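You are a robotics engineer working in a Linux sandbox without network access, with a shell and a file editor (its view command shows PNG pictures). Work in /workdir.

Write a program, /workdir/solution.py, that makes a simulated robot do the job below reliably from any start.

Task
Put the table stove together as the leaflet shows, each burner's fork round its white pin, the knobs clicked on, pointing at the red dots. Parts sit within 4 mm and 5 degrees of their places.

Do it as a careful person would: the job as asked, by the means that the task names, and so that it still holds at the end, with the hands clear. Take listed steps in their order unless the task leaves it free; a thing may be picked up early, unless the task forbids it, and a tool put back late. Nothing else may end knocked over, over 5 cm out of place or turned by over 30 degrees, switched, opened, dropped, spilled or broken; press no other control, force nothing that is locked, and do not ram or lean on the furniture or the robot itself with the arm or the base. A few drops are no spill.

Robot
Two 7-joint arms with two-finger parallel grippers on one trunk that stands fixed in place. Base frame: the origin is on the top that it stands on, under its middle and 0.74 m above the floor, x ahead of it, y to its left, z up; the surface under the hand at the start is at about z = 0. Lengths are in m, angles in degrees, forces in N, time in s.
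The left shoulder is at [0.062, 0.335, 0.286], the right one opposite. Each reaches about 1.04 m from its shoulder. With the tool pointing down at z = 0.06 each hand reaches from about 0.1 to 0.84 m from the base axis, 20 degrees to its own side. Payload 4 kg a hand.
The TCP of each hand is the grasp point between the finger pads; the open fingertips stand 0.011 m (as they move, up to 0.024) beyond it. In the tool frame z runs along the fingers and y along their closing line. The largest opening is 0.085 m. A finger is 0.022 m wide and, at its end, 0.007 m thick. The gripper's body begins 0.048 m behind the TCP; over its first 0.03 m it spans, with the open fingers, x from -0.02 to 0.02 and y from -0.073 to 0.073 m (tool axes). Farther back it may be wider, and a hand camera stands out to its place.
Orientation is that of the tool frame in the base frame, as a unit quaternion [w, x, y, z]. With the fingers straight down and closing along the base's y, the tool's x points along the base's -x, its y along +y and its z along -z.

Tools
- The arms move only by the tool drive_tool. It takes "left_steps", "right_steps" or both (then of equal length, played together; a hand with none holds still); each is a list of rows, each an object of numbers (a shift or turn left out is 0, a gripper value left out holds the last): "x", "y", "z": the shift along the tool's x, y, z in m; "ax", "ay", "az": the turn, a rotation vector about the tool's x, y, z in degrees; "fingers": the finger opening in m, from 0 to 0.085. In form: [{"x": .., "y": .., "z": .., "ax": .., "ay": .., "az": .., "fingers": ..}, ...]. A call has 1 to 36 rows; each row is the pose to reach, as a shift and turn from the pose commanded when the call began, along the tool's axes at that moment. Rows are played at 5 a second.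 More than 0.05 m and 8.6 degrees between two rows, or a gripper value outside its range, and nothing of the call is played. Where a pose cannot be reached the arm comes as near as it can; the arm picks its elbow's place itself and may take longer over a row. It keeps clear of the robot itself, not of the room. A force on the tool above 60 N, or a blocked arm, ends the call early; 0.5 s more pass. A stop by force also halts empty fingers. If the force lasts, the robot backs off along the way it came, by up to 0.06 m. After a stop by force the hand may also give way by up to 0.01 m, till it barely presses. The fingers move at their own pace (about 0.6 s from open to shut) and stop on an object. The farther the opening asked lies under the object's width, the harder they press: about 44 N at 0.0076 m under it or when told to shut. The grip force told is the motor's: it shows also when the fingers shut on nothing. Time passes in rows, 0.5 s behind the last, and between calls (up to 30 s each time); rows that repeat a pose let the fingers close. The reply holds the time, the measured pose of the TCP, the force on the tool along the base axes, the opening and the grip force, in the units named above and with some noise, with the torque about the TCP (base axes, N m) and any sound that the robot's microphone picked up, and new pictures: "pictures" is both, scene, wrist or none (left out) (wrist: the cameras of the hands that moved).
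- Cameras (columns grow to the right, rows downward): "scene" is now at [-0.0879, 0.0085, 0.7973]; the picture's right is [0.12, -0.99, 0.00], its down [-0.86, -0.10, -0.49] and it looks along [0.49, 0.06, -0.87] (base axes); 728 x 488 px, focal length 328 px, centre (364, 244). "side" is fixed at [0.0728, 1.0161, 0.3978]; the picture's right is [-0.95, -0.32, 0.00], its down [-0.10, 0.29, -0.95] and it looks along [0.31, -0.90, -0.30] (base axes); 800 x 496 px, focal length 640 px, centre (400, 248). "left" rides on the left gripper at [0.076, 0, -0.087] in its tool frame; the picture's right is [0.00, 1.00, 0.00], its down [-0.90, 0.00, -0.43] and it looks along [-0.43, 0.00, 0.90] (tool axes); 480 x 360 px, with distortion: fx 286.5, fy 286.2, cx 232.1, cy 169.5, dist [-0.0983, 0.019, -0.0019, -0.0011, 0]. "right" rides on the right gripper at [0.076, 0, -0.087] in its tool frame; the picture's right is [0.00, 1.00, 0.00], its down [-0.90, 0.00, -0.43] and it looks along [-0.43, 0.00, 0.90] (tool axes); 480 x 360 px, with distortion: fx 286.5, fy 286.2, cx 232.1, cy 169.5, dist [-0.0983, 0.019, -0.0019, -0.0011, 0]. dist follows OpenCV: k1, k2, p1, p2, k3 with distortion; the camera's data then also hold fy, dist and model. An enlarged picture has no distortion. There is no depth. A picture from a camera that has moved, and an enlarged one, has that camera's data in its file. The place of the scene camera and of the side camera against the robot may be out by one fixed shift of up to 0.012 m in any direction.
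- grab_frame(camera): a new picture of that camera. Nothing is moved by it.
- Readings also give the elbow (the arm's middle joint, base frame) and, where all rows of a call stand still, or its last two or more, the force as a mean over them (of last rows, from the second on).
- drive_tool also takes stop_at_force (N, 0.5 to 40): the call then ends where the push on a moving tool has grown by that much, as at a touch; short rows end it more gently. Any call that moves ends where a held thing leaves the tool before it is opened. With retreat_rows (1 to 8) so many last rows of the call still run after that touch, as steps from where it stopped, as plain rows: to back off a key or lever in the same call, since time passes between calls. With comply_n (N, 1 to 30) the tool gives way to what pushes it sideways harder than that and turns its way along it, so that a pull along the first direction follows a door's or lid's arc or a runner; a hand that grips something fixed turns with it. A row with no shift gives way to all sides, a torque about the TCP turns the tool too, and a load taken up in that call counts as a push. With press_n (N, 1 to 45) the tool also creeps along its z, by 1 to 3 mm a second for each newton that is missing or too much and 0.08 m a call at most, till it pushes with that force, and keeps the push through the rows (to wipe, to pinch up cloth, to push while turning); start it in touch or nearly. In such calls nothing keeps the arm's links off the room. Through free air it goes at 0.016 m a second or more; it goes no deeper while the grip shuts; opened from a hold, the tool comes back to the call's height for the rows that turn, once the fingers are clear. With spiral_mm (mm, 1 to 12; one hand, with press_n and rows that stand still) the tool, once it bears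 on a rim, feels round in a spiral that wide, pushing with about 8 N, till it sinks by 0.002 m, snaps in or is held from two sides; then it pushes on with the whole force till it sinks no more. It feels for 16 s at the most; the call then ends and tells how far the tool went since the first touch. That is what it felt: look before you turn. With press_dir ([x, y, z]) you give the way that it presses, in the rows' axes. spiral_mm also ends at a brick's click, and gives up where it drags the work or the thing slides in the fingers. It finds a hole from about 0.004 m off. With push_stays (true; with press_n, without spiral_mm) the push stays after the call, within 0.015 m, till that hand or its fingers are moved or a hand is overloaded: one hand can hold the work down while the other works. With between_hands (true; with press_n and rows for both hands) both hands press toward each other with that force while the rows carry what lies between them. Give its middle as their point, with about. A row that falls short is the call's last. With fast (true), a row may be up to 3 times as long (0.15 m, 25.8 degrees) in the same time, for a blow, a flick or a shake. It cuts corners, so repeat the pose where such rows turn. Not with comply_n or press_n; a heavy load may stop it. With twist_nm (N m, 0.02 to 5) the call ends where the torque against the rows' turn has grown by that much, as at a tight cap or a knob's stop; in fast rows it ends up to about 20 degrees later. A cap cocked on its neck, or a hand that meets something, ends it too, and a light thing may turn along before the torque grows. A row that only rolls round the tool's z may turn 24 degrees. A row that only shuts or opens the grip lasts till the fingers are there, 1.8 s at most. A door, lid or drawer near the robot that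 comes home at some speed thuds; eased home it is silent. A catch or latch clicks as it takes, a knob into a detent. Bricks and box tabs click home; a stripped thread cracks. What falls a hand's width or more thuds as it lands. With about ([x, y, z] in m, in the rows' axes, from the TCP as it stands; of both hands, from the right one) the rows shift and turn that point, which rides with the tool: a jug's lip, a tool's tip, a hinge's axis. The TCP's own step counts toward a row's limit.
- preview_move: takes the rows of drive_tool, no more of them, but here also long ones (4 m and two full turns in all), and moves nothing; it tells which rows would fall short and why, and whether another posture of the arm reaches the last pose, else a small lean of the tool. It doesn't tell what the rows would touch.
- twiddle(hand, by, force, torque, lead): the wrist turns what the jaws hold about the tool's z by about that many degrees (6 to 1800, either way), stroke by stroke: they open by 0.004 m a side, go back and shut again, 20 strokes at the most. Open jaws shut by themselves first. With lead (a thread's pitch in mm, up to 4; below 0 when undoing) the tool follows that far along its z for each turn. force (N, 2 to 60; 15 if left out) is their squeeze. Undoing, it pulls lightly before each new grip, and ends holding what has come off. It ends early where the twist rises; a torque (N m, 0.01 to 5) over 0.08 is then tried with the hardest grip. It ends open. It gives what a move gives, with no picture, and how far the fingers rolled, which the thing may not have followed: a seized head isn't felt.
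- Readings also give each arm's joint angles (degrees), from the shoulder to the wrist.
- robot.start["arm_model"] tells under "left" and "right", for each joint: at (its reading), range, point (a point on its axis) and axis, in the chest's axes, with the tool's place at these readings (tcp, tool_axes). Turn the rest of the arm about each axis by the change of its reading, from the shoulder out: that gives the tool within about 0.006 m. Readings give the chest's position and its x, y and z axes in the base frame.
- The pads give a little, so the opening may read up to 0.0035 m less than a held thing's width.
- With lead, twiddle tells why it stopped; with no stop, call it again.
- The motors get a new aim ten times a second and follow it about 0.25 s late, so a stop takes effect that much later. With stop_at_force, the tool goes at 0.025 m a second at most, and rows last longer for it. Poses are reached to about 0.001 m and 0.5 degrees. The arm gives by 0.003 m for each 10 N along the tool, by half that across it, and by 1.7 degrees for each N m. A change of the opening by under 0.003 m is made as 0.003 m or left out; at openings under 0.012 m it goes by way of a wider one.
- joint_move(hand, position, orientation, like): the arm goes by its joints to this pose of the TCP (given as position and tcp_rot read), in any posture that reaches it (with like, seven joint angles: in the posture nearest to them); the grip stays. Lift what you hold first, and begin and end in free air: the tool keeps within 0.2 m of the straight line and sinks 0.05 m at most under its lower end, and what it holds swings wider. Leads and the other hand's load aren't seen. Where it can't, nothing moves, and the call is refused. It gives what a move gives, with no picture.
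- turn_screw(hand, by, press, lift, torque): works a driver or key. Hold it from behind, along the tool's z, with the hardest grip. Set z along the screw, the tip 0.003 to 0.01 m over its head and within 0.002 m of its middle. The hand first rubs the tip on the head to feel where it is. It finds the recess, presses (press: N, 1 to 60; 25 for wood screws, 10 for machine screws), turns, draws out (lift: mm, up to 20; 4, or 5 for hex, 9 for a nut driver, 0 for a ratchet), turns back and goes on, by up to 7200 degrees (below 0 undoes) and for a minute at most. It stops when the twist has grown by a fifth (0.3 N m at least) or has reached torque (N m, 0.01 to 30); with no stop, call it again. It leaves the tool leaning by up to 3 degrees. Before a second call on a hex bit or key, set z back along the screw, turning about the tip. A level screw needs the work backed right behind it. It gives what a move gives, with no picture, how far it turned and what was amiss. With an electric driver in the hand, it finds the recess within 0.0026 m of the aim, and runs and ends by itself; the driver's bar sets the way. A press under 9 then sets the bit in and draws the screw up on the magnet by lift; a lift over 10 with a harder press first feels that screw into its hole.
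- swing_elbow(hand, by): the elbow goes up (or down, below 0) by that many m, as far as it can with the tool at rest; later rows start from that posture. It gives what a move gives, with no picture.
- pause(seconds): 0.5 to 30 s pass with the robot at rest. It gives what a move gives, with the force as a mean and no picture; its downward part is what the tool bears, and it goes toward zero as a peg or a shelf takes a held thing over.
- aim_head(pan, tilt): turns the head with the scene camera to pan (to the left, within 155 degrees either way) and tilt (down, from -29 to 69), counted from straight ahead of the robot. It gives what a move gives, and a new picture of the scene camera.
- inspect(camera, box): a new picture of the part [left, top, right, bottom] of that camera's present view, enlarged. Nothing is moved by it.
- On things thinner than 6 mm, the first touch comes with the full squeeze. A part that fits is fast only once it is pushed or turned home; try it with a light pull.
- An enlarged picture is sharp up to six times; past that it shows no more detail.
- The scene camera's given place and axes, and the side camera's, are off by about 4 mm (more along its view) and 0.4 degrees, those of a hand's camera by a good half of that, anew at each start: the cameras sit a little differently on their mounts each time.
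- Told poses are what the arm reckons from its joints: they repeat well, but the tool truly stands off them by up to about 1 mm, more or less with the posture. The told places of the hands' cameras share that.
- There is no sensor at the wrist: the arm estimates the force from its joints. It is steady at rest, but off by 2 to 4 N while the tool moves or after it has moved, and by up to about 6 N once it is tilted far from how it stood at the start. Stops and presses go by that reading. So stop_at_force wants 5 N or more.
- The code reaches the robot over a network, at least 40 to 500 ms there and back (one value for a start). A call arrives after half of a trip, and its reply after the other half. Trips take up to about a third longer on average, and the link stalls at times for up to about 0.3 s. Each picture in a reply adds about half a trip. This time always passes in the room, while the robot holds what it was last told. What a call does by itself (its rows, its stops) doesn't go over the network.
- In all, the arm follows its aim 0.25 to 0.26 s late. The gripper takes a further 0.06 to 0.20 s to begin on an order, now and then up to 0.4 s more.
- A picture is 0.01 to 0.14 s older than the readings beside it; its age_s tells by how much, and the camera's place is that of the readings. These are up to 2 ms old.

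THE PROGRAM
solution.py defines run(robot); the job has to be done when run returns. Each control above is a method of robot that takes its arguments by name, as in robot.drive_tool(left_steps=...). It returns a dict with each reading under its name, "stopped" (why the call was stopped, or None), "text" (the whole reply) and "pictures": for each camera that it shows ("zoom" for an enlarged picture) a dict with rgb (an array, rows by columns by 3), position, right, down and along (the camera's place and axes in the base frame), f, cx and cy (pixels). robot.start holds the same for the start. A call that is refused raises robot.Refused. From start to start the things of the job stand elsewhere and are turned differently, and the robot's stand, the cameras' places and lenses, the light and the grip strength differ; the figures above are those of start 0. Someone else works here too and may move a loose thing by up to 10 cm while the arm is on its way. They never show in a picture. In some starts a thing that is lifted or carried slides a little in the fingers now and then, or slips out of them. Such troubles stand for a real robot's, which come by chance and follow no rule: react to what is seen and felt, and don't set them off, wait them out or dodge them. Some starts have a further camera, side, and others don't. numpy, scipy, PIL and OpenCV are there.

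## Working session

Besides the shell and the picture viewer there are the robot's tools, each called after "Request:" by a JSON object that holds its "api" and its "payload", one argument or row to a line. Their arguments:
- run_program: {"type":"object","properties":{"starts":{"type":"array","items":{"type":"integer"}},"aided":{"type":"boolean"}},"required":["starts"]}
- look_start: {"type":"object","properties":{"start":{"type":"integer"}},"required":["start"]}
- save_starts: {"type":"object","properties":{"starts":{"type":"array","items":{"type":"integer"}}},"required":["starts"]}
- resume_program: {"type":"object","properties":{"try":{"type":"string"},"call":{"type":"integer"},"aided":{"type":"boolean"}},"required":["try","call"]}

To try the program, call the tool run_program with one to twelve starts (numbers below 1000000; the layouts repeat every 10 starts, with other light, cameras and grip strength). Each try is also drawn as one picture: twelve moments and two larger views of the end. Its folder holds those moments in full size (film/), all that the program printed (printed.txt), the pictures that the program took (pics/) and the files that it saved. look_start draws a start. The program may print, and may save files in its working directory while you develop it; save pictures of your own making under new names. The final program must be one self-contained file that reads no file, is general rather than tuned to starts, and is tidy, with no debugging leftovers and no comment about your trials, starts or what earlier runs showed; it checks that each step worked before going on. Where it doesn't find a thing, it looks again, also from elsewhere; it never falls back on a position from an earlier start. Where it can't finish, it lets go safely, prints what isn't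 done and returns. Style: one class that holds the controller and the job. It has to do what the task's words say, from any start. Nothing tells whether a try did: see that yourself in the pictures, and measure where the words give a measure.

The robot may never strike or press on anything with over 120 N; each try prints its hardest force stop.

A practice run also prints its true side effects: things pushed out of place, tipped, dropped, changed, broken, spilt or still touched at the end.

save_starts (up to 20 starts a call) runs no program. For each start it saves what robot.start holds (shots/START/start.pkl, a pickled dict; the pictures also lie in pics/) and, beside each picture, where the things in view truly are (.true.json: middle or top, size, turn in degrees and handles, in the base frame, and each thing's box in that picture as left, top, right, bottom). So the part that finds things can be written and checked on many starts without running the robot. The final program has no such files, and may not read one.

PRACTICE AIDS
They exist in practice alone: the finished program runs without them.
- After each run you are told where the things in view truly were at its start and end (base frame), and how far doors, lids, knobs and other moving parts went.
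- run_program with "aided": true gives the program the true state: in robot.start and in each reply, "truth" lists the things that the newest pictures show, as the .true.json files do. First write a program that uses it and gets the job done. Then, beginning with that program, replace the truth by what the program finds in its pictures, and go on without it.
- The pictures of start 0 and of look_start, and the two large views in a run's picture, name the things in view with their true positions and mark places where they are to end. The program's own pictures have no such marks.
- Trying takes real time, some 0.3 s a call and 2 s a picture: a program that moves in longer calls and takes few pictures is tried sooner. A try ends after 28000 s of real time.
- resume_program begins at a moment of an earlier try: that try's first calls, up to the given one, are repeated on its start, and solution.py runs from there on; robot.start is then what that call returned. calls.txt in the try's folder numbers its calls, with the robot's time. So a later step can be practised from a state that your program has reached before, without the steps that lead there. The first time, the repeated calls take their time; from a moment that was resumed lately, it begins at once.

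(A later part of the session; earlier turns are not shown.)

```bash
cd /workdir; ls; wc src/*; cat src/a_geo.py
```

```text
__pycache__
dev
old
pics
runs
shots
solution.py
src
start0
tmp
  362  2573 17931 src/a_geo.py
  387  2681 20923 src/b_see.py
  396  2608 22991 src/c_ctl.py
  224  1202 11396 src/d_job.py
 1369  9064 73241 total
"""Assembles the two-burner table stove in the order of its leaflet.

Lengths are millimetres, angles degrees, poses 4x4 matrices in the base frame. Every thing is a
union of upright prisms in its own frame. The same prisms give the edges that are matched in the
pictures and the obstacles that the arms keep clear of.
"""
import itertools
from types import SimpleNamespace

import cv2
import numpy as np
from scipy.spatial.transform import Rotation

X, Y, Z = 0, 1, 2
SERIALS = itertools.count()  # every thing and shape carries one, so that it equals only itself
inv = np.linalg.inv


# ---------------------------------------------------------------- poses

def turn(axis, degrees):
    """The pose(s) turned about one coordinate axis."""
    angle = np.radians(degrees)
    pose = np.tile(np.eye(4), np.shape(angle) + (1, 1))
    i, j = (axis + 1) % 3, (axis + 2) % 3
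    pose[..., i, i] = pose[..., j, j] = np.cos(angle)
    pose[..., j, i], pose[..., i, j] = np.sin(angle), -np.sin(angle)
    return pose


def shift(x=0., y=0., z=0.):
    """The pose(s) shifted along the coordinate axes."""
    offset = np.stack(np.broadcast_arrays(x, y, z), -1)
    pose = np.tile(np.eye(4), offset.shape[:-1] + (1, 1))
    pose[..., :3, 3] = offset
    return pose


def pose_of(twist):
    """The pose for a shift (three numbers) and a rotation vector (three more)."""
    pose = shift(*twist[:3])
    pose[:3, :3] = Rotation.from_rotvec(twist[3:], degrees=True).as_matrix()
    return pose


def twist_of(pose):
    return np.r_[pose[:3, 3], Rotation.from_matrix(pose[:3, :3]).as_rotvec(degrees=True)]


def moved(pose, points):
    return points @ pose[..., :3, :3].swapaxes(-1, -2) + pose[..., None, :3, 3]


def length(vectors):
    return np.sqrt((vectors * vectors).sum(-1))


def unit(vectors):
    return vectors / (length(vectors)[..., None] + 1e-9)


def apart(a, b):
    """The level distance between the origins of poses."""
    return length(a[..., :2, 3] - b[..., :2, 3])


def tilt_of(pose):
    return np.degrees(np.arccos(np.clip(pose[..., 2, 2], -1, 1)))


def level(pose, height=0.):
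    """The upright pose at this height with the same place and heading."""
    return shift(*pose[:2, 3], height) @ turn(Z, np.degrees(np.arctan2(pose[1, 0], pose[0, 0])))


def grid(*axes):
    """All combinations of the given values, as one flat array for each axis."""
    return [values.ravel() for values in np.meshgrid(*axes, indexing='ij')]


def steps(reach, pitch):
    count = int(round(reach / pitch))
    return np.arange(-count, count + 1) * float(pitch)


# ---------------------------------------------------------------- shapes

# Which edges of a prism show in pictures: none, the rims of its faces, only the outer or the inner rim,
# or its contour. The white mark and the prongs tell which way round a part lies.
UNSEEN, FACE, OUTER, INNER, BLACK, WHITE, PRONG = range(7)


def disc(radius, low, high, look=FACE, hole=0., x=0., y=0.):
    return x, y, 0., 0., radius, hole, low, high, look


def block(x, y, half_x, half_y, low, high, look=FACE):
    return x, y, half_x, half_y, 0., 0., low, high, look


def four_ways(x, y, half_x, half_y, *rest):
    return [(x, y, half_x, half_y, *rest), (-y, x, half_y, half_x, *rest),
            (-x, -y, half_x, half_y, *rest), (y, -x, half_y, half_x, *rest)]


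def outline(prism, pitch):
    """Rows of point, direction and facing (1 top, -1 bottom, 0 upright) along a prism's edges."""
    x, y, half_x, half_y, radius, hole, low, high, look = prism
    rim, rows, pitch = [], [], pitch * (.6 if look >= WHITE else 1)
    for r in filter(None, (radius * (look != INNER), hole * (look != OUTER))):
        count = int(np.clip(2 * np.pi * r / pitch, 12, 72))
        for a in np.arange(count) * 2 * np.pi / count:
            rim.append((x + r * np.cos(a), y + r * np.sin(a), -np.sin(a), np.cos(a)))
    if not radius:
        corners = np.array([x, y]) + np.array([(1, 1), (-1, 1), (-1, -1), (1, -1)]) * (half_x, half_y)
        for a, b in zip(corners, np.roll(corners, -1, 0)):
            count = int(np.clip(length(b - a) / pitch, 1, 40))
            rim += [(*(a + (b - a) * (i + .5) / count), *unit(b - a)) for i in range(count)]
            rows += [(*a, z, 0, 0, 1, 0) for z in np.arange(low + pitch / 2, high, pitch)]
    for px, py, dx, dy in rim:
        rows += [(px, py, high, dx, dy, 0, 1), (px, py, low, dx, dy, 0, -1)]
    return np.array(rows, float)


def level_distance(prisms, x, y):
    """Signed distance from the prisms' cross sections; the last axis runs over the prisms."""
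    x, y = x - prisms[:, 0], y - prisms[:, 1]
    a, b = abs(x) - prisms[:, 2], abs(y) - prisms[:, 3]
    outer = np.hypot(np.maximum(a, 0), np.maximum(b, 0)) + np.minimum(np.maximum(a, b), 0) - prisms[:, 4]
    return np.where(prisms[:, 5] > 0, np.maximum(outer, prisms[:, 5] - np.hypot(x, y)), outer)


def distance(prisms, points):
    """Signed distance of points from the nearest prism."""
    a = level_distance(prisms, points[..., :1], points[..., 1:2])
    b = np.maximum(prisms[:, 6] - points[..., 2:], points[..., 2:] - prisms[:, 7])
    return (np.hypot(np.maximum(a, 0), np.maximum(b, 0)) + np.minimum(np.maximum(a, b), 0)).min(-1)


def pierced(prisms, points, rays, start=-999., end=999.):
    """Whether each line, between `start` and `end` along its ray, runs through one of the prisms."""
    rays = np.where(abs(rays) < 1e-6, 1e-6, rays)[:, None]
    points = points[:, None]
    half = prisms[:, 2:4] + prisms[:, 4:5]
    a = (np.c_[prisms[:, :2] - half, prisms[:, 6]] - points) / rays
    b = (np.c_[prisms[:, :2] + half, prisms[:, 7]] - points) / rays
    enter, leave = np.maximum(np.minimum(a, b).max(-1), start), np.minimum(np.maximum(a, b).min(-1), end)
    line, prism = np.nonzero(enter < leave)
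    along = np.linspace(enter[line, prism], leave[line, prism], 9)
    spots = points[line, 0] + along[..., None] * rays[line, 0]
    inside = level_distance(prisms[prism], spots[..., 0], spots[..., 1]).min(0, initial=1) < 1e-6
    return np.bincount(line[inside], minlength=len(points)) > 0


def shape(name, prisms, pitch=3., **traits):
    """A kind of thing, with points along all its edges but for the rims on which another prism stands."""
    prisms = np.array(prisms, float)
    edges = np.vstack([np.c_[rows, np.full(len(rows), i)] for i, rows in enumerate(outline(prism, pitch) for prism in prisms)])
    beyond, aside = edges[:, :3] + edges[:, 6:7] * (0, 0, .3), np.cross(edges[:, 3:6], (0, 0, .3))
    edges = edges[np.minimum(distance(prisms, beyond + aside), distance(prisms, beyond - aside)) >= 0]
    points, owner = edges[:, :3], edges[:, 7].astype(int)
    low, high = np.r_[points[:, :2].min(0), prisms[:, 6].min()], np.r_[points[:, :2].max(0), prisms[:, 7].max()]
    return SimpleNamespace(serial=next(SERIALS), name=name, prisms=prisms, points=points, ways=edges[:, 3:6], facing=edges[:, 6],
                           owner=owner, look=prisms[owner, 8], pitch=pitch, low=low, high=high, radius=high[0], **traits)


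def thing(kind, pose):
    return SimpleNamespace(serial=next(SERIALS), kind=kind, pose=pose, station=None)


# ---------------------------------------------------------------- the stove and its parts
# plane: the height of the outline that is looked for first. fold: how many ways round it fits, 0 for any.
# seat: its place at a station. lead: how far above the seat it is still clear of the stove's fittings.
# width, opening: the fingers on it and round it. tip: the fingertips' height on it.
# holds: where it may be gripped, as x, y and the turn of the hand. waist: the heights of its widest wall.

STATIONS = (-92., 92.)
ACROSS = [(0, 0, 0)]
BESIDE_FORK = [(0, 0, angle + side) for side in (90, 270) for angle in (0, -15, 15, -30, 30)]


def burner(name, r):
    prongs = [block(x, r + 5.1, 1.6, 6.3, 17, 24.2, PRONG) for x in (-5.3, 5.3)]
    return shape(name, [disc(r, 24, 31, hole=r - 3.7), disc(r, 17, 24), disc(11.7, 0, 17), *prongs],
                 2., plane=31, fold=1, seat=(0, 0, 76), lead=42,
                 width=2 * r, opening=2 * r + 18, tip=18.5, holds=BESIDE_FORK, waist=(17, 31))


def flame_ring(name, r):
    return shape(name, [disc(r, 12, 19, hole=r - 4.7), disc(r, 7, 12), disc(r - 6, 0, 7)],
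                 plane=19, fold=0, seat=(0, 0, 100), lead=18,
                 width=2 * r, opening=2 * r + 18, tip=8.5, holds=ACROSS, waist=(7, 19))


def cap(name, r):
    return shape(name, [disc(r + .2, 6, 11), disc(r / 2, 11, 16, UNSEEN), disc(r - 8, 0, 6)],
                 plane=11, fold=0, seat=(0, 0, 113), lead=14,
                 width=2 * r - .5, opening=2 * r + 18, tip=7, holds=ACROSS, waist=(6, 11))


PAN = shape('drip pan', [disc(65, 2, 16, OUTER, 60.5), disc(60.5, 0, 2.3, INNER, 40.2)],
            plane=16, fold=0, seat=(0, 0, 70), lead=48,
            width=4.7, opening=22, tip=7, holds=[(0, 62.5, 0), (0, -62.5, 0)], waist=None)
SUPPORT = shape('pan support',
                four_ways(72, 0, 2, 72, 0, 0, 28, 40, BLACK) + four_ways(72, 72, 2.1, 2.1, 0, 0, 0, 40, BLACK)
                + four_ways(72, 0, 2, 2, 0, 0, 40, 63.5, BLACK) + four_ways(50, 0, 24, 2.1, 0, 0, 63.5, 74, BLACK),
                6., plane=34, fold=4, seat=(0, 0, 70), lead=16,
                width=4.7, opening=25, tip=62, holds=[(40, 0, 0), (-40, 0, 0)], waist=None)
KNOB_RING = shape('knob ring', [disc(23, 7.7, 9, hole=11.2), disc(24, 1.5, 7.7, UNSEEN, 11.2), disc(24, 0, 1.5, hole=12.7)],
                  2., plane=9, fold=0, seat=(0, -123, 70), lead=30,
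                  width=47.2, opening=64, tip=1.5, holds=ACROSS, waist=(0, 9))
KNOB = shape('gas knob', [disc(17.8, 0, 8, BLACK), block(0, 0, 5.3, 17.2, 8, 27, BLACK), block(0, 9.8, 1.8, 6.9, 27, 27.1, WHITE)],
             2., plane=5, fold=1, seat=(0, -123, 80), lead=20,
             width=11.9, opening=28, tip=10, holds=[(0, 0, 90), (0, 0, 270)], waist=(0, 8))
BURNERS = burner('large burner', 27), burner('small burner', 21)
FLAME_RINGS = flame_ring('large flame ring', 27), flame_ring('small flame ring', 21)
CAPS = cap('large burner cap', 28), cap('small burner cap', 22)
LEAFLET_ORDER = [(kind, station)
                 for pair in ((PAN, PAN), BURNERS, FLAME_RINGS, CAPS, (SUPPORT, SUPPORT), (KNOB_RING, KNOB_RING), (KNOB, KNOB))
                 for station, kind in enumerate(pair)]
PARTS = list({kind.name: kind for kind, _ in LEAFLET_ORDER}.values())


def fittings(x, pin):
    """Cups, plate, socket, pin, red dot, boss and spindle of one station."""
    cups = [disc(9.4, 70, 76, BLACK, x=x + a, y=b) for a in (-72, 72) for b in (-72, 72)]
    return cups + [disc(39.2, 70, 72, x=x), disc(17, 72, 92, UNSEEN, 12.5, x), disc(2.5, 72, 113, UNSEEN, x=x, y=pin),
                   disc(3.7, 70, 70.1, x=x, y=-92), disc(10.6, 70, 76, UNSEEN, x=x, y=-123),
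                   disc(3, 76, 95, UNSEEN, x=x, y=-123)]


STOVE = shape('stove', [block(0, -33.8, 190, 125, 0, 70, UNSEEN), block(199, -33.8, 9, 110, 0, 55, UNSEEN)]
              + fittings(STATIONS[0], 32.5) + fittings(STATIONS[1], 26.5), 4., plane=70, fold=1)
LEAFLET = shape('leaflet', [block(0, 152, 210, 152, -3, 0), block(0, 152, 205, 147, -150, -3, UNSEEN)], 10.)
LEAFLET_SLOPE = 61
TRUNK = shape('trunk', [disc(54, 0, 85), block(-30, 0, 108, 30, 80, 112), block(-140, 0, 85, 80, 720, 900)]
              + [block(4 - .21 * z, 0, 32, 22, z, z + 100) for z in range(110, 720, 100)], 99.)
COLUMN = shape('column', [disc(50, 0, 200), disc(62, 200, 340)], 99.)


# ---------------------------------------------------------------- the arms

HANDS = ('left', 'right')
SHOULDER = {'left': shift(60, 330, 285.7), 'right': shift(60, -330, 285.7)}
JOINT_SIGNS = {'left': np.array([-1, 1, 1, 1, 1, 1, 1]), 'right': np.array([1, 1, -1, 1, -1, 1, -1])}
UPPER_ARM, FOREARM, WRIST_TO_TOOL = 420.8, 314.3, 309.5
LOWEST = np.array([-150, -60, -1, 14, -80, 4, -163])
HIGHEST = np.array([150, 110, 1, 142.5, 80, 112, 163])
PARKED = {'left': np.array([62., -5, 0, 100, 0, 85, 0]), 'right': np.array([-62., -5, 0, 100, 0, 85, 0])}
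LINKS = [shape('upper arm', [disc(55, -UPPER_ARM, 50)], 99.), shape('forearm', [disc(50, -FOREARM, 50)], 99.),
         shape('hand', [disc(50, -WRIST_TO_TOOL, 0), block(30, 0, 75, 75, -150, 25)], 99.)]
FINGERS_DOWN = turn(Y, 180)
WIDE_OPEN = 85.


def links(hand, joints):
    """The poses of elbow, wrist and tool."""
    q = np.moveaxis(joints, -1, 0)
    elbow = SHOULDER[hand] @ turn(Z, q[0]) @ turn(Y, q[1]) @ turn(Z, q[2]) @ shift(z=UPPER_ARM)
    wrist = elbow @ turn(Y, q[3]) @ shift(z=FOREARM)
    return elbow, wrist, wrist @ turn(Z, q[4]) @ turn(Y, q[5]) @ turn(Z, q[6] + 180) @ shift(z=WRIST_TO_TOOL)


def joints_for(hand, tool):
    """The joint angles for tool poses, with the elbow straight above the line from shoulder to wrist."""
    wrist = (inv(SHOULDER[hand]) @ tool @ shift(z=-WRIST_TO_TOOL))[..., :3, 3]
    span = length(wrist)
    bend = np.arccos(np.clip((span ** 2 - UPPER_ARM ** 2 - FOREARM ** 2) / (2 * UPPER_ARM * FOREARM), -1, 1))
    slope = np.arccos(wrist[..., 2] / span) - np.arctan2(FOREARM * np.sin(bend), UPPER_ARM + FOREARM * np.cos(bend))
    swing = np.arctan2(wrist[..., 1], wrist[..., 0])
    rest = turn(Y, -np.degrees(slope + bend)) @ turn(Z, -np.degrees(swing)) @ tool @ turn(Z, 180)
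    return np.degrees(np.stack([swing, slope, 0 * swing, bend, np.arctan2(rest[..., 1, 2], rest[..., 0, 2]),
                                np.arccos(np.clip(rest[..., 2, 2], -1, 1)),
                                np.arctan2(rest[..., 2, 1], -rest[..., 2, 0])], -1))


def strain(joints):
    """A cost that grows toward the joints' limits and is infinite past them."""
    room = np.minimum(joints - LOWEST, HIGHEST - joints)
    cost = (np.clip(1 - room[..., 3:] / (5, 40, 8, 25), 0, 1) ** 2).sum(-1) + np.clip(1 - joints[..., 3] / 35, 0, 1)
    return np.where(room.min(-1) < 0, np.inf, cost + .3 * (joints[..., 6] / 160) ** 2)


def fingertip(opening):
    """How far the fingertips stand beyond the tool point; they swing on parallel links."""
    return 10.6 + 57.15 * (np.sqrt(1 - ((opening / 2 - 5) / 57.15) ** 2) - .7547)


def finger_sections(opening, side):
    """Rows of balls (x, y, z, radius) in the tool frame, from a finger's tip back to its knuckle."""
    tip = fingertip(opening)
    rows = [[(x, side * (opening / 2 + r), tip - back, r) for x in xs]
            for back, r, xs in ((3.5, 3.5, (-7.5, 0, 7.5)), (11, 3.8, (-7.2, 0, 7.2)), (21, 5.5, (-5.5, 5.5)),
                                (33, 8, (-4, 4)), (47, 13, (0,)))]
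    return [np.array(row) for row in rows + [[(0, side * (42 + opening / 7), -63, 20)]]]


def hand_balls(opening):
    body = [(0, 0, -72, 26), (0, 0, -105, 42), (0, 0, -150, 45), (0, 0, -200, 47), (0, 0, -255, 48),
            (76, -22, -100, 26), (76, 22, -100, 26), (45, 0, -125, 32)]
    return np.vstack(finger_sections(opening, 1) + finger_sections(opening, -1) + [body])


def clearance(hand, joints, balls, obstacles):
    """For each posture and each obstacle, the gap to the arm and to the balls that ride on the tool."""
    elbow, wrist, tool = links(hand, joints)
    limb = np.array([(0, 0, -back) for back in (0, 80, 160, 240)], float)
    centres = np.concatenate([moved(elbow, limb[:3]), moved(wrist, limb), moved(tool, balls[:, :3])], -2)
    radii = np.broadcast_to(np.r_[[52.] * 7, balls[:, 3]], centres.shape[:-1])
    gaps = np.empty(joints.shape[:-1] + (len(obstacles),))
    for i, obstacle in enumerate(obstacles):
        kind, local = obstacle.kind, moved(inv(obstacle.pose), centres)
        gap = np.maximum(kind.low - local, local - kind.high).max(-1) - radii
        near = gap < 30
        gap[near] = distance(kind.prisms, local[near]) - radii[near]
        gaps[..., i] = gap.min(-1)
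    return gaps


LEANS = np.array([0, 8, -8, 16, -16, 23, -23, 30, -30])
HOVER = shift(z=-100)
TABLE_LEAD = 80  # no loose part is taller
RELAY_COST, RIGHTING_COST = 2., 5.


def grips_for(kind):
    """Tool poses in the part's frame and what each costs. The hand leans about its closing line only."""
    hold, lean = grid(np.arange(len(kind.holds)), LEANS)
    x, y, angle = np.array(kind.holds, float)[hold].T
    corner = -6 * np.clip(lean / 15, -1, 1)
    height = kind.tip + (11 - abs(corner)) * abs(np.sin(np.radians(lean)))
    grips = (shift(x, y, height) @ turn(Z, angle) @ FINGERS_DOWN @ turn(Y, lean)
             @ shift(-corner, 0, -fingertip(kind.width)))
    cost = abs(lean) / 30 + ((lean - 3) / 22) ** 2 + (((angle + 45) % 90 - 45) / 35) ** 2
    return grips, cost + .6 * (kind in BURNERS) * (grips[:, 1, 0] < 0)  # the camera should see the fork


def righting_grips(kind, pose):
    """Grips across the waist of a part that lies tipped over; those cost most that leave it the steepest when set down."""
    low, high = kind.waist
    angle, lean, aside, depth, height = grid(np.arange(0, 360, 12), np.arange(-180, 180, 8), (-7, 0, 7), (4.5, 9),
                                             np.unique([min(low + 2.5, high - 2.5), (low + high) / 2, high - 2.5]))
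    grips = (shift(z=height) @ turn(Z, angle) @ FINGERS_DOWN @ turn(Y, lean)
             @ shift(aside, 0, depth - fingertip(2 * kind.radius)))
    left_over = np.maximum(np.maximum(lean - 76, -46 - lean), 0)
    cost = left_over / 12 + (abs(lean) / 60) ** 2 + abs(aside) / 14 + (9 - depth) / 9 + abs(height - (low + high) / 2) / 8
    tools = pose @ grips
    able = (left_over < 73) & (tools[:, 2, 2] < -.2) & (abs(tools[:, 2, 1]) < .55)
    balls = hand_balls(2 * kind.radius + 2)
    able[able] = (distance(kind.prisms, moved(grips[able], balls[:, :3])) - balls[:, 3]).min(1) > 0
    return grips[able], cost[able] + 2 * tools[able, 2, 1] ** 2


def same_ways(kind):
    """The turns that leave a part as it is."""
    return turn(Z, np.arange(0, 360, 360 / kind.fold if kind.fold else 15))


def way_length(a, b):
    """About how far the arm's parts go between two postures."""
    return length(np.subtract(a, b) * (6, 6, 3, 4, 2, 3, .8))
```

```bash
cd /workdir; cat src/b_see.py
```

```text
# ---------------------------------------------------------------- pictures

FAINTEST_EDGE = .045  # change of colour for each pixel, as a share of the brightness


def slopes(rgb):
    """The colour gradients, a weight that evens out brightness, and the edges' doubled directions."""
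    smooth = cv2.GaussianBlur(rgb, (0, 0), .8)
    gx, gy = (cv2.Sobel(smooth, -1, *order, scale=1 / 8) for order in ((1, 0), (0, 1)))
    weight = 1 / (cv2.GaussianBlur(rgb.mean(2), (0, 0), 2) + 30)
    xx, yy, xy = (gx * gx).sum(2), (gy * gy).sum(2), (gx * gy).sum(2)
    field = np.dstack([yy - xx, -2 * xy]) / (xx + yy + (1.5 * FAINTEST_EDGE / weight) ** 2)[..., None]
    return gx, gy, weight, field


def view_of(picture, mount):
    """A picture prepared for matching. `mount` is the correction of its camera's given place."""
    pose = shift(*1000 * np.asarray(picture['position']))
    pose[:3, :3] = Rotation.from_matrix(np.transpose([picture[axis] for axis in ('right', 'down', 'along')])).as_matrix()
    rgb = picture['rgb'].astype(np.float32)
    gx, gy, weight, field = slopes(rgb)
    free = np.zeros(rgb.shape[:2], np.uint8)
    free[3:-3, 3:-3] = 1
    return SimpleNamespace(pose=pose @ mount, f=picture['f'], centre=np.array([picture['cx'], picture['cy']]) - .5,
                           rgb=rgb, gx=gx, gy=gy, weight=weight, field=field, free=free)


def remounted(view, mount):
    return SimpleNamespace(**{**vars(view), 'pose': view.pose @ mount})


def pixels(view, points, camera=None):
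    local = moved(inv(view.pose if camera is None else camera), points)
    return local[..., :2] / np.maximum(local[..., 2:], 1) * view.f + view.centre


def pixel_size(view, points):
    return np.maximum(moved(inv(view.pose), points)[..., 2], 1) / view.f


def lookup(image, spots):
    """The pixels nearest to the spots; the picture's border stands for all that lies outside."""
    rows, columns = image.shape[:2]
    return image[np.clip(spots[..., 1] + .5, 0, rows - 1).astype(int), np.clip(spots[..., 0] + .5, 0, columns - 1).astype(int)]


def blank_out(view, balls):
    """Marks as hidden what lies behind the hull of these balls (x, y, z, radius)."""
    circle = turn(Z, np.arange(0, 360, 30))[:, :2, 0]
    radii = balls[:, 3] / pixel_size(view, balls[:, :3]) + 3
    rim = pixels(view, balls[:, :3])[:, None] + radii[:, None, None] * circle
    cv2.fillConvexPoly(view.free, cv2.convexHull(np.clip(rim, -9999, 9999).reshape(-1, 2).astype(np.int32)), 0)


def in_sight(view, points, others):
    """Which points lie in the picture with neither the fingers nor one of the other things before them."""
    seen = lookup(view.free, pixels(view, points)) > 0
    for other in others:
        local = moved(inv(other.pose), np.vstack([points[seen], view.pose[:3, 3]]))
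        rays = local[-1] - local[:-1]
        seen[seen] = ~pierced(other.kind.prisms, local[:-1], unit(rays), 1.5, length(rays)[:, None])
    return seen


def visible_edges(view, kind, pose, others=()):
    """The edge points that should show: rims of faces turned to the camera, and black prisms' contours.

    Gives their places and directions in the kind's frame, which side of each is the brighter, and
    which of them tell the way round.
    """
    rays = unit((inv(pose) @ view.pose)[:3, 3] - kind.points)
    index = np.flatnonzero(np.where(kind.look == BLACK, True, (kind.look != UNSEEN) & (kind.facing * rays[:, 2] > -.25) & (kind.facing != 0)))
    index = index[in_sight(view, moved(pose, kind.points[index]), [thing(kind, pose), *others])]
    points, ways, rays, look = kind.points[index], kind.ways[index], rays[index], kind.look[index]
    side = unit(np.cross(ways, rays))
    black = kind.prisms[kind.prisms[:, 8] == BLACK]
    contour = pierced(black, points - .4 * side, rays) * 1. - pierced(black, points + .4 * side, rays)
    keep = ((look != BLACK) | (contour != 0)) & (abs((ways * rays).sum(1)) < .93)
    brighter = np.select([look == BLACK, look == WHITE], [contour, -1.], 0)
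    pixel = float(np.median(pixel_size(view, moved(pose, points if len(points) else kind.points))))
    return SimpleNamespace(points=points[keep], ways=ways[keep], brighter=brighter[keep], telling=look[keep] >= WHITE, pixel=pixel)


def projected(view, poses, edges):
    spots = pixels(view, moved(poses, edges.points))
    return spots, unit(pixels(view, moved(poses, edges.points + .5 * edges.ways)) - spots)


def doubled(ways):
    return np.stack([ways[..., 0] ** 2 - ways[..., 1] ** 2, 2 * ways[..., 0] * ways[..., 1]], -1)


def agreement(view, edges, poses, blur):
    """For each pose, how well each edge point lies on an edge of the picture that runs the same way."""
    spots, ways = projected(view, poses, edges)
    field = cv2.GaussianBlur(view.field, (0, 0), blur) if blur > .5 else view.field
    return (lookup(field, spots) * doubled(ways)).sum(-1) * lookup(view.free, spots)


def nearest_edges(view, pose, edges, reach):
    """Looks across each edge point for the picture's edge. Returns its pixel, the normal and whether it is there."""
    spots, ways = projected(view, pose, edges)
    normals = ways[:, ::-1] * (-1, 1)
    offsets = steps(reach + 1, .5)
    probe = (spots[:, None] + offsets[:, None] * normals[:, None]).astype(np.float32)
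    gx, gy = (cv2.remap(image, probe, None, cv2.INTER_CUBIC) for image in (view.gx, view.gy))
    across, along = (gx * axis[:, None, :1] + gy * axis[:, None, 1:] for axis in (normals, ways))
    size = length(across)
    strength = (size - length(along)) * lookup(view.weight, probe)
    peak = (size >= np.roll(size, 1, 1)) & (size > np.roll(size, -1, 1)) & (strength > FAINTEST_EDGE)
    peak[:, [0, -1]] = False
    strength *= np.where(across.sum(2) * edges.brighter[:, None] < 0, .4, 1)
    merit = np.where(peak, np.sqrt(abs(strength)) * np.exp(-(offsets / reach) ** 2), 0)
    best, row = np.clip(merit.argmax(1), 1, len(offsets) - 2), np.arange(len(spots))
    before, at, after = (size[row, best + i] for i in (-1, 0, 1))
    offset = offsets[best] + .25 * np.clip((before - after) / (before - 2 * at + after - 1e-6), -1, 1)
    return spots + offset[:, None] * normals, normals, peak.any(1)


def adjust(views, kind, place, spread, reaches, others=()):
    """Fits a kind's edges to the views by robust least squares.

    `place(x)` gives the thing's pose and a correction of the cameras for the unknowns x, whose
    likely sizes are `spread`. `reaches` tell how far to look for edges in each round.
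    """
    spread = np.array(spread, float)
    x = np.zeros(len(spread))
    for reach in reaches:
        pose, mount = place(x)
        pairs = []
        for view in views:
            seen = remounted(view, mount)
            edges = visible_edges(seen, kind, pose, others)
            if len(edges.points):
                span = max(reach / edges.pixel, 1.5)
                spots, normals, there = nearest_edges(seen, pose, edges, span)
                pairs.append((view, edges.points[there], spots[there], normals[there], span))
        if not pairs:
            break

        def misses(x):
            pose, mount = place(x)
            return np.concatenate([((pixels(view, moved(pose, points), view.pose @ mount) - spots) * normals).sum(1)
                                   for view, points, spots, normals, _ in pairs])

        scale = np.concatenate([np.full(len(points), span / 3) for _, points, _, _, span in pairs])
        miss = misses(x)
        slope = np.transpose([(misses(x + .01 * change) - miss) / .01 for change in np.diag(spread)])
        step = np.zeros(len(x))
        for _ in range(6):
            weighted = slope.T * (.3 / (scale ** 2 + (miss + slope @ step) ** 2))
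            step = -np.linalg.solve(weighted @ slope + np.eye(len(x)), weighted @ miss + x / np.maximum(spread, 1e-9))
        x = x + step * spread
    return x


def sighting(views, kind, pose, others=()):
    """A thing at this pose, with the share of its visible edges that the pictures bear out."""
    found, hits, telling = thing(kind, pose), [], []
    for view in views:
        edges = visible_edges(view, kind, pose, others)
        found.pixel, slack = edges.pixel, max(.55 / edges.pixel, 1.)
        if len(edges.points) > 8:
            spots, _, there = nearest_edges(view, pose, edges, slack)
            there &= length(spots - pixels(view, moved(pose, edges.points))) < slack
            hits, telling = hits + list(there), telling + list(there[edges.telling])
    found.count, found.share, found.marked = len(hits), np.mean(hits or [0]), np.mean(telling) if len(telling) > 6 else 0.
    found.shown = max(in_sight(view, moved(pose, kind.points[::5]), others).mean() for view in views)
    found.evidence = found.count * kind.pitch * (found.share - .45)
    return found


def refined(views, kind, pose, spread, reaches, others=(), pivot=None):
    """The sighting after a fit. The spread is meant along the axes of `pivot`, or else those of the base."""
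    pivot = shift(*pose[:3, 3]) if pivot is None else pivot
    x = adjust(views, kind, lambda x: (pivot @ pose_of(x) @ inv(pivot) @ pose, np.eye(4)), spread, reaches, others)
    return sighting(views, kind, pivot @ pose_of(x) @ inv(pivot) @ pose, others)


def best_of(view, kind, pose, poses, pitch, others=()):
    """Of the poses near a pose, the one that suits the picture best, and how well."""
    edges = visible_edges(view, kind, pose, others)
    if not len(edges.points):
        return 0., pose
    scores = (agreement(view, edges, poses, .4 * pitch / edges.pixel) - .4).sum(-1)
    return scores.max(), poses[scores.argmax()]


def settle(view, kind, pose, reach, turns=(0,), others=()):
    """Finds a resting thing that lies within `reach` of a pose and is turned about its axis by one of `turns`."""
    pitch = max(reach / 4, 1.)
    shifts = shift(*grid(steps(reach, pitch), steps(reach, pitch)))
    tries = [best_of(view, kind, turned, shifts @ turned, pitch, others) for turned in pose @ turn(Z, turns)]
    pose = max(tries, key=lambda attempt: attempt[0])[1]
    return refined([view], kind, pose, (4, 4, 0, 0, 0, 5 * bool(kind.fold or tilt_of(pose))), (pitch + 1, 1.5, 1, .7), others)


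def plan_view(view, image, area, height, pitch):
    """The image as seen from above on the plane at `height`, over area = (x0, y0, x1, y1)."""
    to_camera = inv(view.pose) @ shift(area[0], area[1], height)
    lens = np.array([[view.f, 0, view.centre[0]], [0, view.f, view.centre[1]], [0, 0, 1]])
    size = tuple(int((area[i + 2] - area[i]) / pitch) + 1 for i in (0, 1))
    return cv2.warpPerspective(image, lens @ to_camera[:3, [0, 1, 3]] * (pitch, pitch, 1), size,
                               flags=cv2.INTER_LINEAR | cv2.WARP_INVERSE_MAP)


def candidates(view, kind, area, height, count):
    """Poses in the area at which the kind's main outline may lie, best first."""
    size = kind.high[0] - kind.low[0]
    pitch, z = (4. if size > 140 else 1.5), height + kind.plane
    area = np.add(area, np.multiply((-1, -1, 1, 1), size / 2))
    pixel = float(np.median(pixel_size(view, np.array([[*area[:2], z], [*area[2:], z]]))))
    rgb = cv2.GaussianBlur(view.rgb, (0, 0), np.clip(.4 * pitch / pixel, .3, 4))
    field = slopes(plan_view(view, rgb, area, z, pitch))[3] * plan_view(view, view.free, area, z, pitch)[..., None]
    low, high = kind.prisms[kind.owner, 6:8].T
    cut = (low <= kind.plane) & (kind.plane <= high) & (kind.facing > 0)
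    half = int(length(kind.points[:, :2]).max() / pitch) + 2
    angles = np.arange(0, 360 / kind.fold, 330 / size ** .8) if size > 140 else [0]
    scores = []
    for angle in angles:
        spots = np.round(moved(turn(Z, angle), kind.points[cut])[:, :2] / pitch).astype(int) + half
        kernel = np.zeros((2 * half + 1, 2 * half + 1, 2), np.float32)
        np.add.at(kernel, (spots[:, 1], spots[:, 0]), doubled(moved(turn(Z, angle), kind.ways[cut])) / cut.sum())
        scores.append(sum(cv2.filter2D(field[..., i], -1, kernel[..., i], borderType=cv2.BORDER_CONSTANT) for i in (0, 1)))
    score, which = np.max(scores, 0), np.argmax(scores, 0)
    poses = []
    while len(poses) < count and score.max() > .1:
        row, column = np.unravel_index(score.argmax(), score.shape)
        poses.append(shift(area[0] + column * pitch, area[1] + row * pitch, height) @ turn(Z, angles[which[row, column]]))
        cv2.circle(score, (int(column), int(row)), int(max(14, size / 8) / pitch), 0, -1)
    return poses


def greenness(rgb):
    red, green, blue = np.moveaxis(np.log(rgb + 8), -1, 0)
    return np.minimum(green - (red + blue) / 2, 2 * (green - red))


def colour_fits(view, kind, pose):
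    """Whether some of the part has its kind's colour; glare may whiten the rest."""
    points = np.transpose(grid(*np.linspace(kind.low, kind.high, 17).T))
    spots = pixels(view, moved(pose, points[distance(kind.prisms, points) < -1]))
    colours = lookup(view.rgb, spots)[lookup(view.free, spots) > 0]
    if len(colours) < 5:
        return kind.radius > 60
    yellowness = np.percentile((colours[:, 0] - colours[:, 2]) / (colours[:, 0] + colours[:, 2] + 20), 85)
    if kind in FLAME_RINGS:
        return yellowness > .14
    dark = np.percentile(colours.mean(1), 20) < .7 * np.median(view.rgb[::8, ::8])
    return (yellowness < .3 or kind is KNOB_RING) and np.percentile(greenness(colours), 25) < .22 and (dark or kind not in (*CAPS, KNOB, SUPPORT))


def recognise(view, kind, pose, reach, others=()):
    """The part of this kind that rests about there, turned any way, or None."""
    if kind is SUPPORT:
        found = settle(view, kind, pose, reach + 6, steps(9, 3), others)
    elif kind is KNOB:
        found = settle(view, kind, pose, reach + 4, np.arange(0, 360, 12), others)
    else:
        found = settle(view, kind, pose, reach, (0,), others)
    if kind in BURNERS and found.share > .4:
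        turned = settle(view, kind, found.pose, 0, np.arange(0, 360, 2), others)
        found = turned if turned.marked > .5 else found
    return found if found.share > .55 and found.shown > .45 else None


def parts_in(view, kinds, area, others):
    """The parts that stand on the table within the area; where two readings overlap the stronger counts."""
    found = []
    for kind in kinds:
        for pose in candidates(view, kind, area, 0, 7):
            if in_sight(view, moved(pose, kind.points[::9]), others).mean() > .4:
                part = recognise(view, kind, pose, 7, others)
                if part and part.share > .62 and (kind.fold != 1 or part.marked > .5) and colour_fits(view, kind, part.pose):
                    found.append(part)
    kept = []
    for part in sorted(found, key=lambda part: -part.evidence):
        if not any(overlap(part, other) for other in kept):
            kept.append(part)
    return kept


def overlap(a, b):
    return apart(a.pose, b.pose) < .75 * (a.kind.radius + b.kind.radius) and abs(a.pose[2, 3] - b.pose[2, 3]) < 30


def unexplained(view, others):
    """The view with the edges of known things blanked out."""
    free = view.free.copy()
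    for other in others:
        if other.kind.pitch < 20:
            points, ways = moved(other.pose, other.kind.points), other.kind.ways @ other.pose[:3, :3].T
            seen = in_sight(view, points, others)
            ends = pixels(view, points[seen, None] + ways[seen, None] * np.array([[-.8], [.8]]) * other.kind.pitch)
            width = np.clip(2.5 / np.median(pixel_size(view, points)), 2, 9)
            cv2.polylines(free, ends.round().astype(np.int32), False, 0, int(width))
    return SimpleNamespace(**{**vars(view), 'free': free, 'field': view.field * free[..., None]})


def resting_places(views, kind, centre, reach, others):
    """Points within reach at which the middle of a fallen part may be: just over something, and among edges."""
    pitch = kind.radius / 4.5
    places = np.transpose(grid(centre[X] + steps(reach, pitch), centre[Y] + steps(reach, pitch), np.arange(4, 185, pitch)))
    gap = places[:, Z].copy()
    for other in others:
        local = moved(inv(other.pose), places)
        near = np.maximum(other.kind.low - local, local - other.kind.high).max(1) < kind.radius + 8
        gap[near] = np.minimum(gap[near], distance(other.kind.prisms, local[near]))
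    places = places[(gap > -1) & (gap < min(kind.radius + 8, 50)) & (length(places[:, :2] - centre[:2]) < reach)]
    votes = 0
    for view in views:
        size = int(2.2 * kind.radius / pixel_size(view, centre[None])[0])
        votes += lookup(cv2.blur(length(view.field), (size, size)) * size, pixels(view, places)) > 6
    return places[votes >= min(len(views), 2)]


def likely_poses(views, kind, places):
    """Tries the part at the places in all manner of attitudes, and breeds ever finer changes of the best."""
    chance = np.random.default_rng(0)
    middle = shift(z=np.mean(kind.waist or kind.plane))
    shown = chance.permutation(np.flatnonzero((kind.look != UNSEEN) & (kind.look < WHITE)))
    places = places[chance.integers(len(places), size=min(60 * len(places), 500000))]
    poses = shift(*places.T)
    poses[:, :3, :3] = Rotation.from_quat(chance.normal(size=(len(places), 4)) * ((1, 1, 1, 1) if kind.waist else (.2, .2, 1, 1))).as_matrix()
    for fineness, count, kept, brood in ((7, 30, 3000, 30), (10, 40, 700, 70), (16, 60, 150, 150), (26, 100, 60, 200), (40, 150, 10, 1)):
        edges = SimpleNamespace(points=moved(inv(middle), kind.points[shown[:count]]), ways=kind.ways[shown[:count]])
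        blur = kind.radius / fineness
        scores = np.concatenate([sum(agreement(view, edges, some, blur / np.median(pixel_size(view, places))).sum(1) for view in views)
                                 for some in np.array_split(poses, len(poses) // 40000 + 1)])
        poses = poses[np.argsort(-scores)]
        niches = np.c_[poses[:, :3, 3] / kind.radius * 2.5, poses[:, :3, Z] * 1.5].round()
        best = poses[np.sort(np.unique(niches, axis=0, return_index=True)[1])[:kept]]
        twists = chance.normal(size=(brood, len(best), 6)) * np.repeat((.8 * blur, 70 / fineness), 3)
        twists[0] = 0
        changes = shift(*twists[..., :3].reshape(-1, 3).T)
        changes[:, :3, :3] = Rotation.from_rotvec(twists[..., 3:].reshape(-1, 3), degrees=True).as_matrix()
        poses = np.tile(best, (brood, 1, 1)) @ changes
    return np.concatenate([best, best @ turn(Y, 180)]) @ inv(middle)


def fallen_part(views, kind, centre, reach, others):
    """The best reading of a part that lies any way up within reach of a point, or None."""
    views = [unexplained(view, others) for view in views]
    places = resting_places(views, kind, centre, reach, others)
    if not len(places):
        return None
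    found = []
    for pose in likely_poses(views, kind, places):
        spread = (3, 3, 3, 6, 6, 6)
        part = refined(views, kind, pose, spread, (4, 2.5, 1.5, 1), others)
        if kind.fold == 1 and part.share > .35:
            turned = part.pose @ turn(Z, np.arange(0, 360, 180 if kind is KNOB else 3))
            pose = max(turned, key=lambda pose: sum(best_of(view, kind, pose, pose[None], 1.5)[0] for view in views))
            part = refined(views, kind, pose, spread, (1.5, 1, .7), others)
        found.append(part)
    return sorted(found, key=lambda part: -part.evidence)


def find_table(views):
    """The pose and the half sizes of the green top, with x pointing away from the robot."""
    area, pitch, green = (-400, -1300, 1150, 1300), 5, 0
    for view in views:
        green |= (plan_view(view, greenness(cv2.GaussianBlur(view.rgb, (0, 0), 1)), area, 0, pitch) > .1).astype(np.uint8)
    _, labels, stats, _ = cv2.connectedComponentsWithStats(cv2.morphologyEx(green, cv2.MORPH_OPEN, np.ones((9, 9))))
    large = np.flatnonzero(stats[1:, cv2.CC_STAT_AREA] > (150 / pitch) ** 2) + 1
    if not len(large):
        return None
    spots = np.argwhere(np.isin(labels, large))[:, ::-1] * pitch + area[:2]
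    centre, size, angle = cv2.minAreaRect(spots.astype(np.float32))
    quarters = round(angle / 90)
    return SimpleNamespace(pose=shift(*centre) @ turn(Z, angle - 90 * quarters), half=np.roll(size, quarters) / 2)


def find_leaflet(view, table, others):
    """The leaflet's board, which stands on the table and faces the robot."""
    upright = turn(Z, -90) @ turn(X, LEAFLET_SLOPE)
    x, y = grid(steps(table.half[0] - 150, 8), steps(table.half[1] - 200, 8))
    rim = np.flatnonzero((LEAFLET.owner == 0) & (LEAFLET.facing > 0))[::2]
    edges = SimpleNamespace(points=LEAFLET.points[rim], ways=LEAFLET.ways[rim])
    tries = []
    for angle in steps(12, 3):
        feet = table.pose @ shift(x, y) @ turn(Z, angle)
        scores = agreement(view, edges, feet @ upright, 1.2).mean(-1)
        tries.append((scores.max(), feet[scores.argmax()]))
    foot = max(tries, key=lambda attempt: attempt[0])[1]
    return refined([view], LEAFLET, foot @ upright, (9, 9, 4, 0, 2, 2), (10, 6, 4), others, foot)
```

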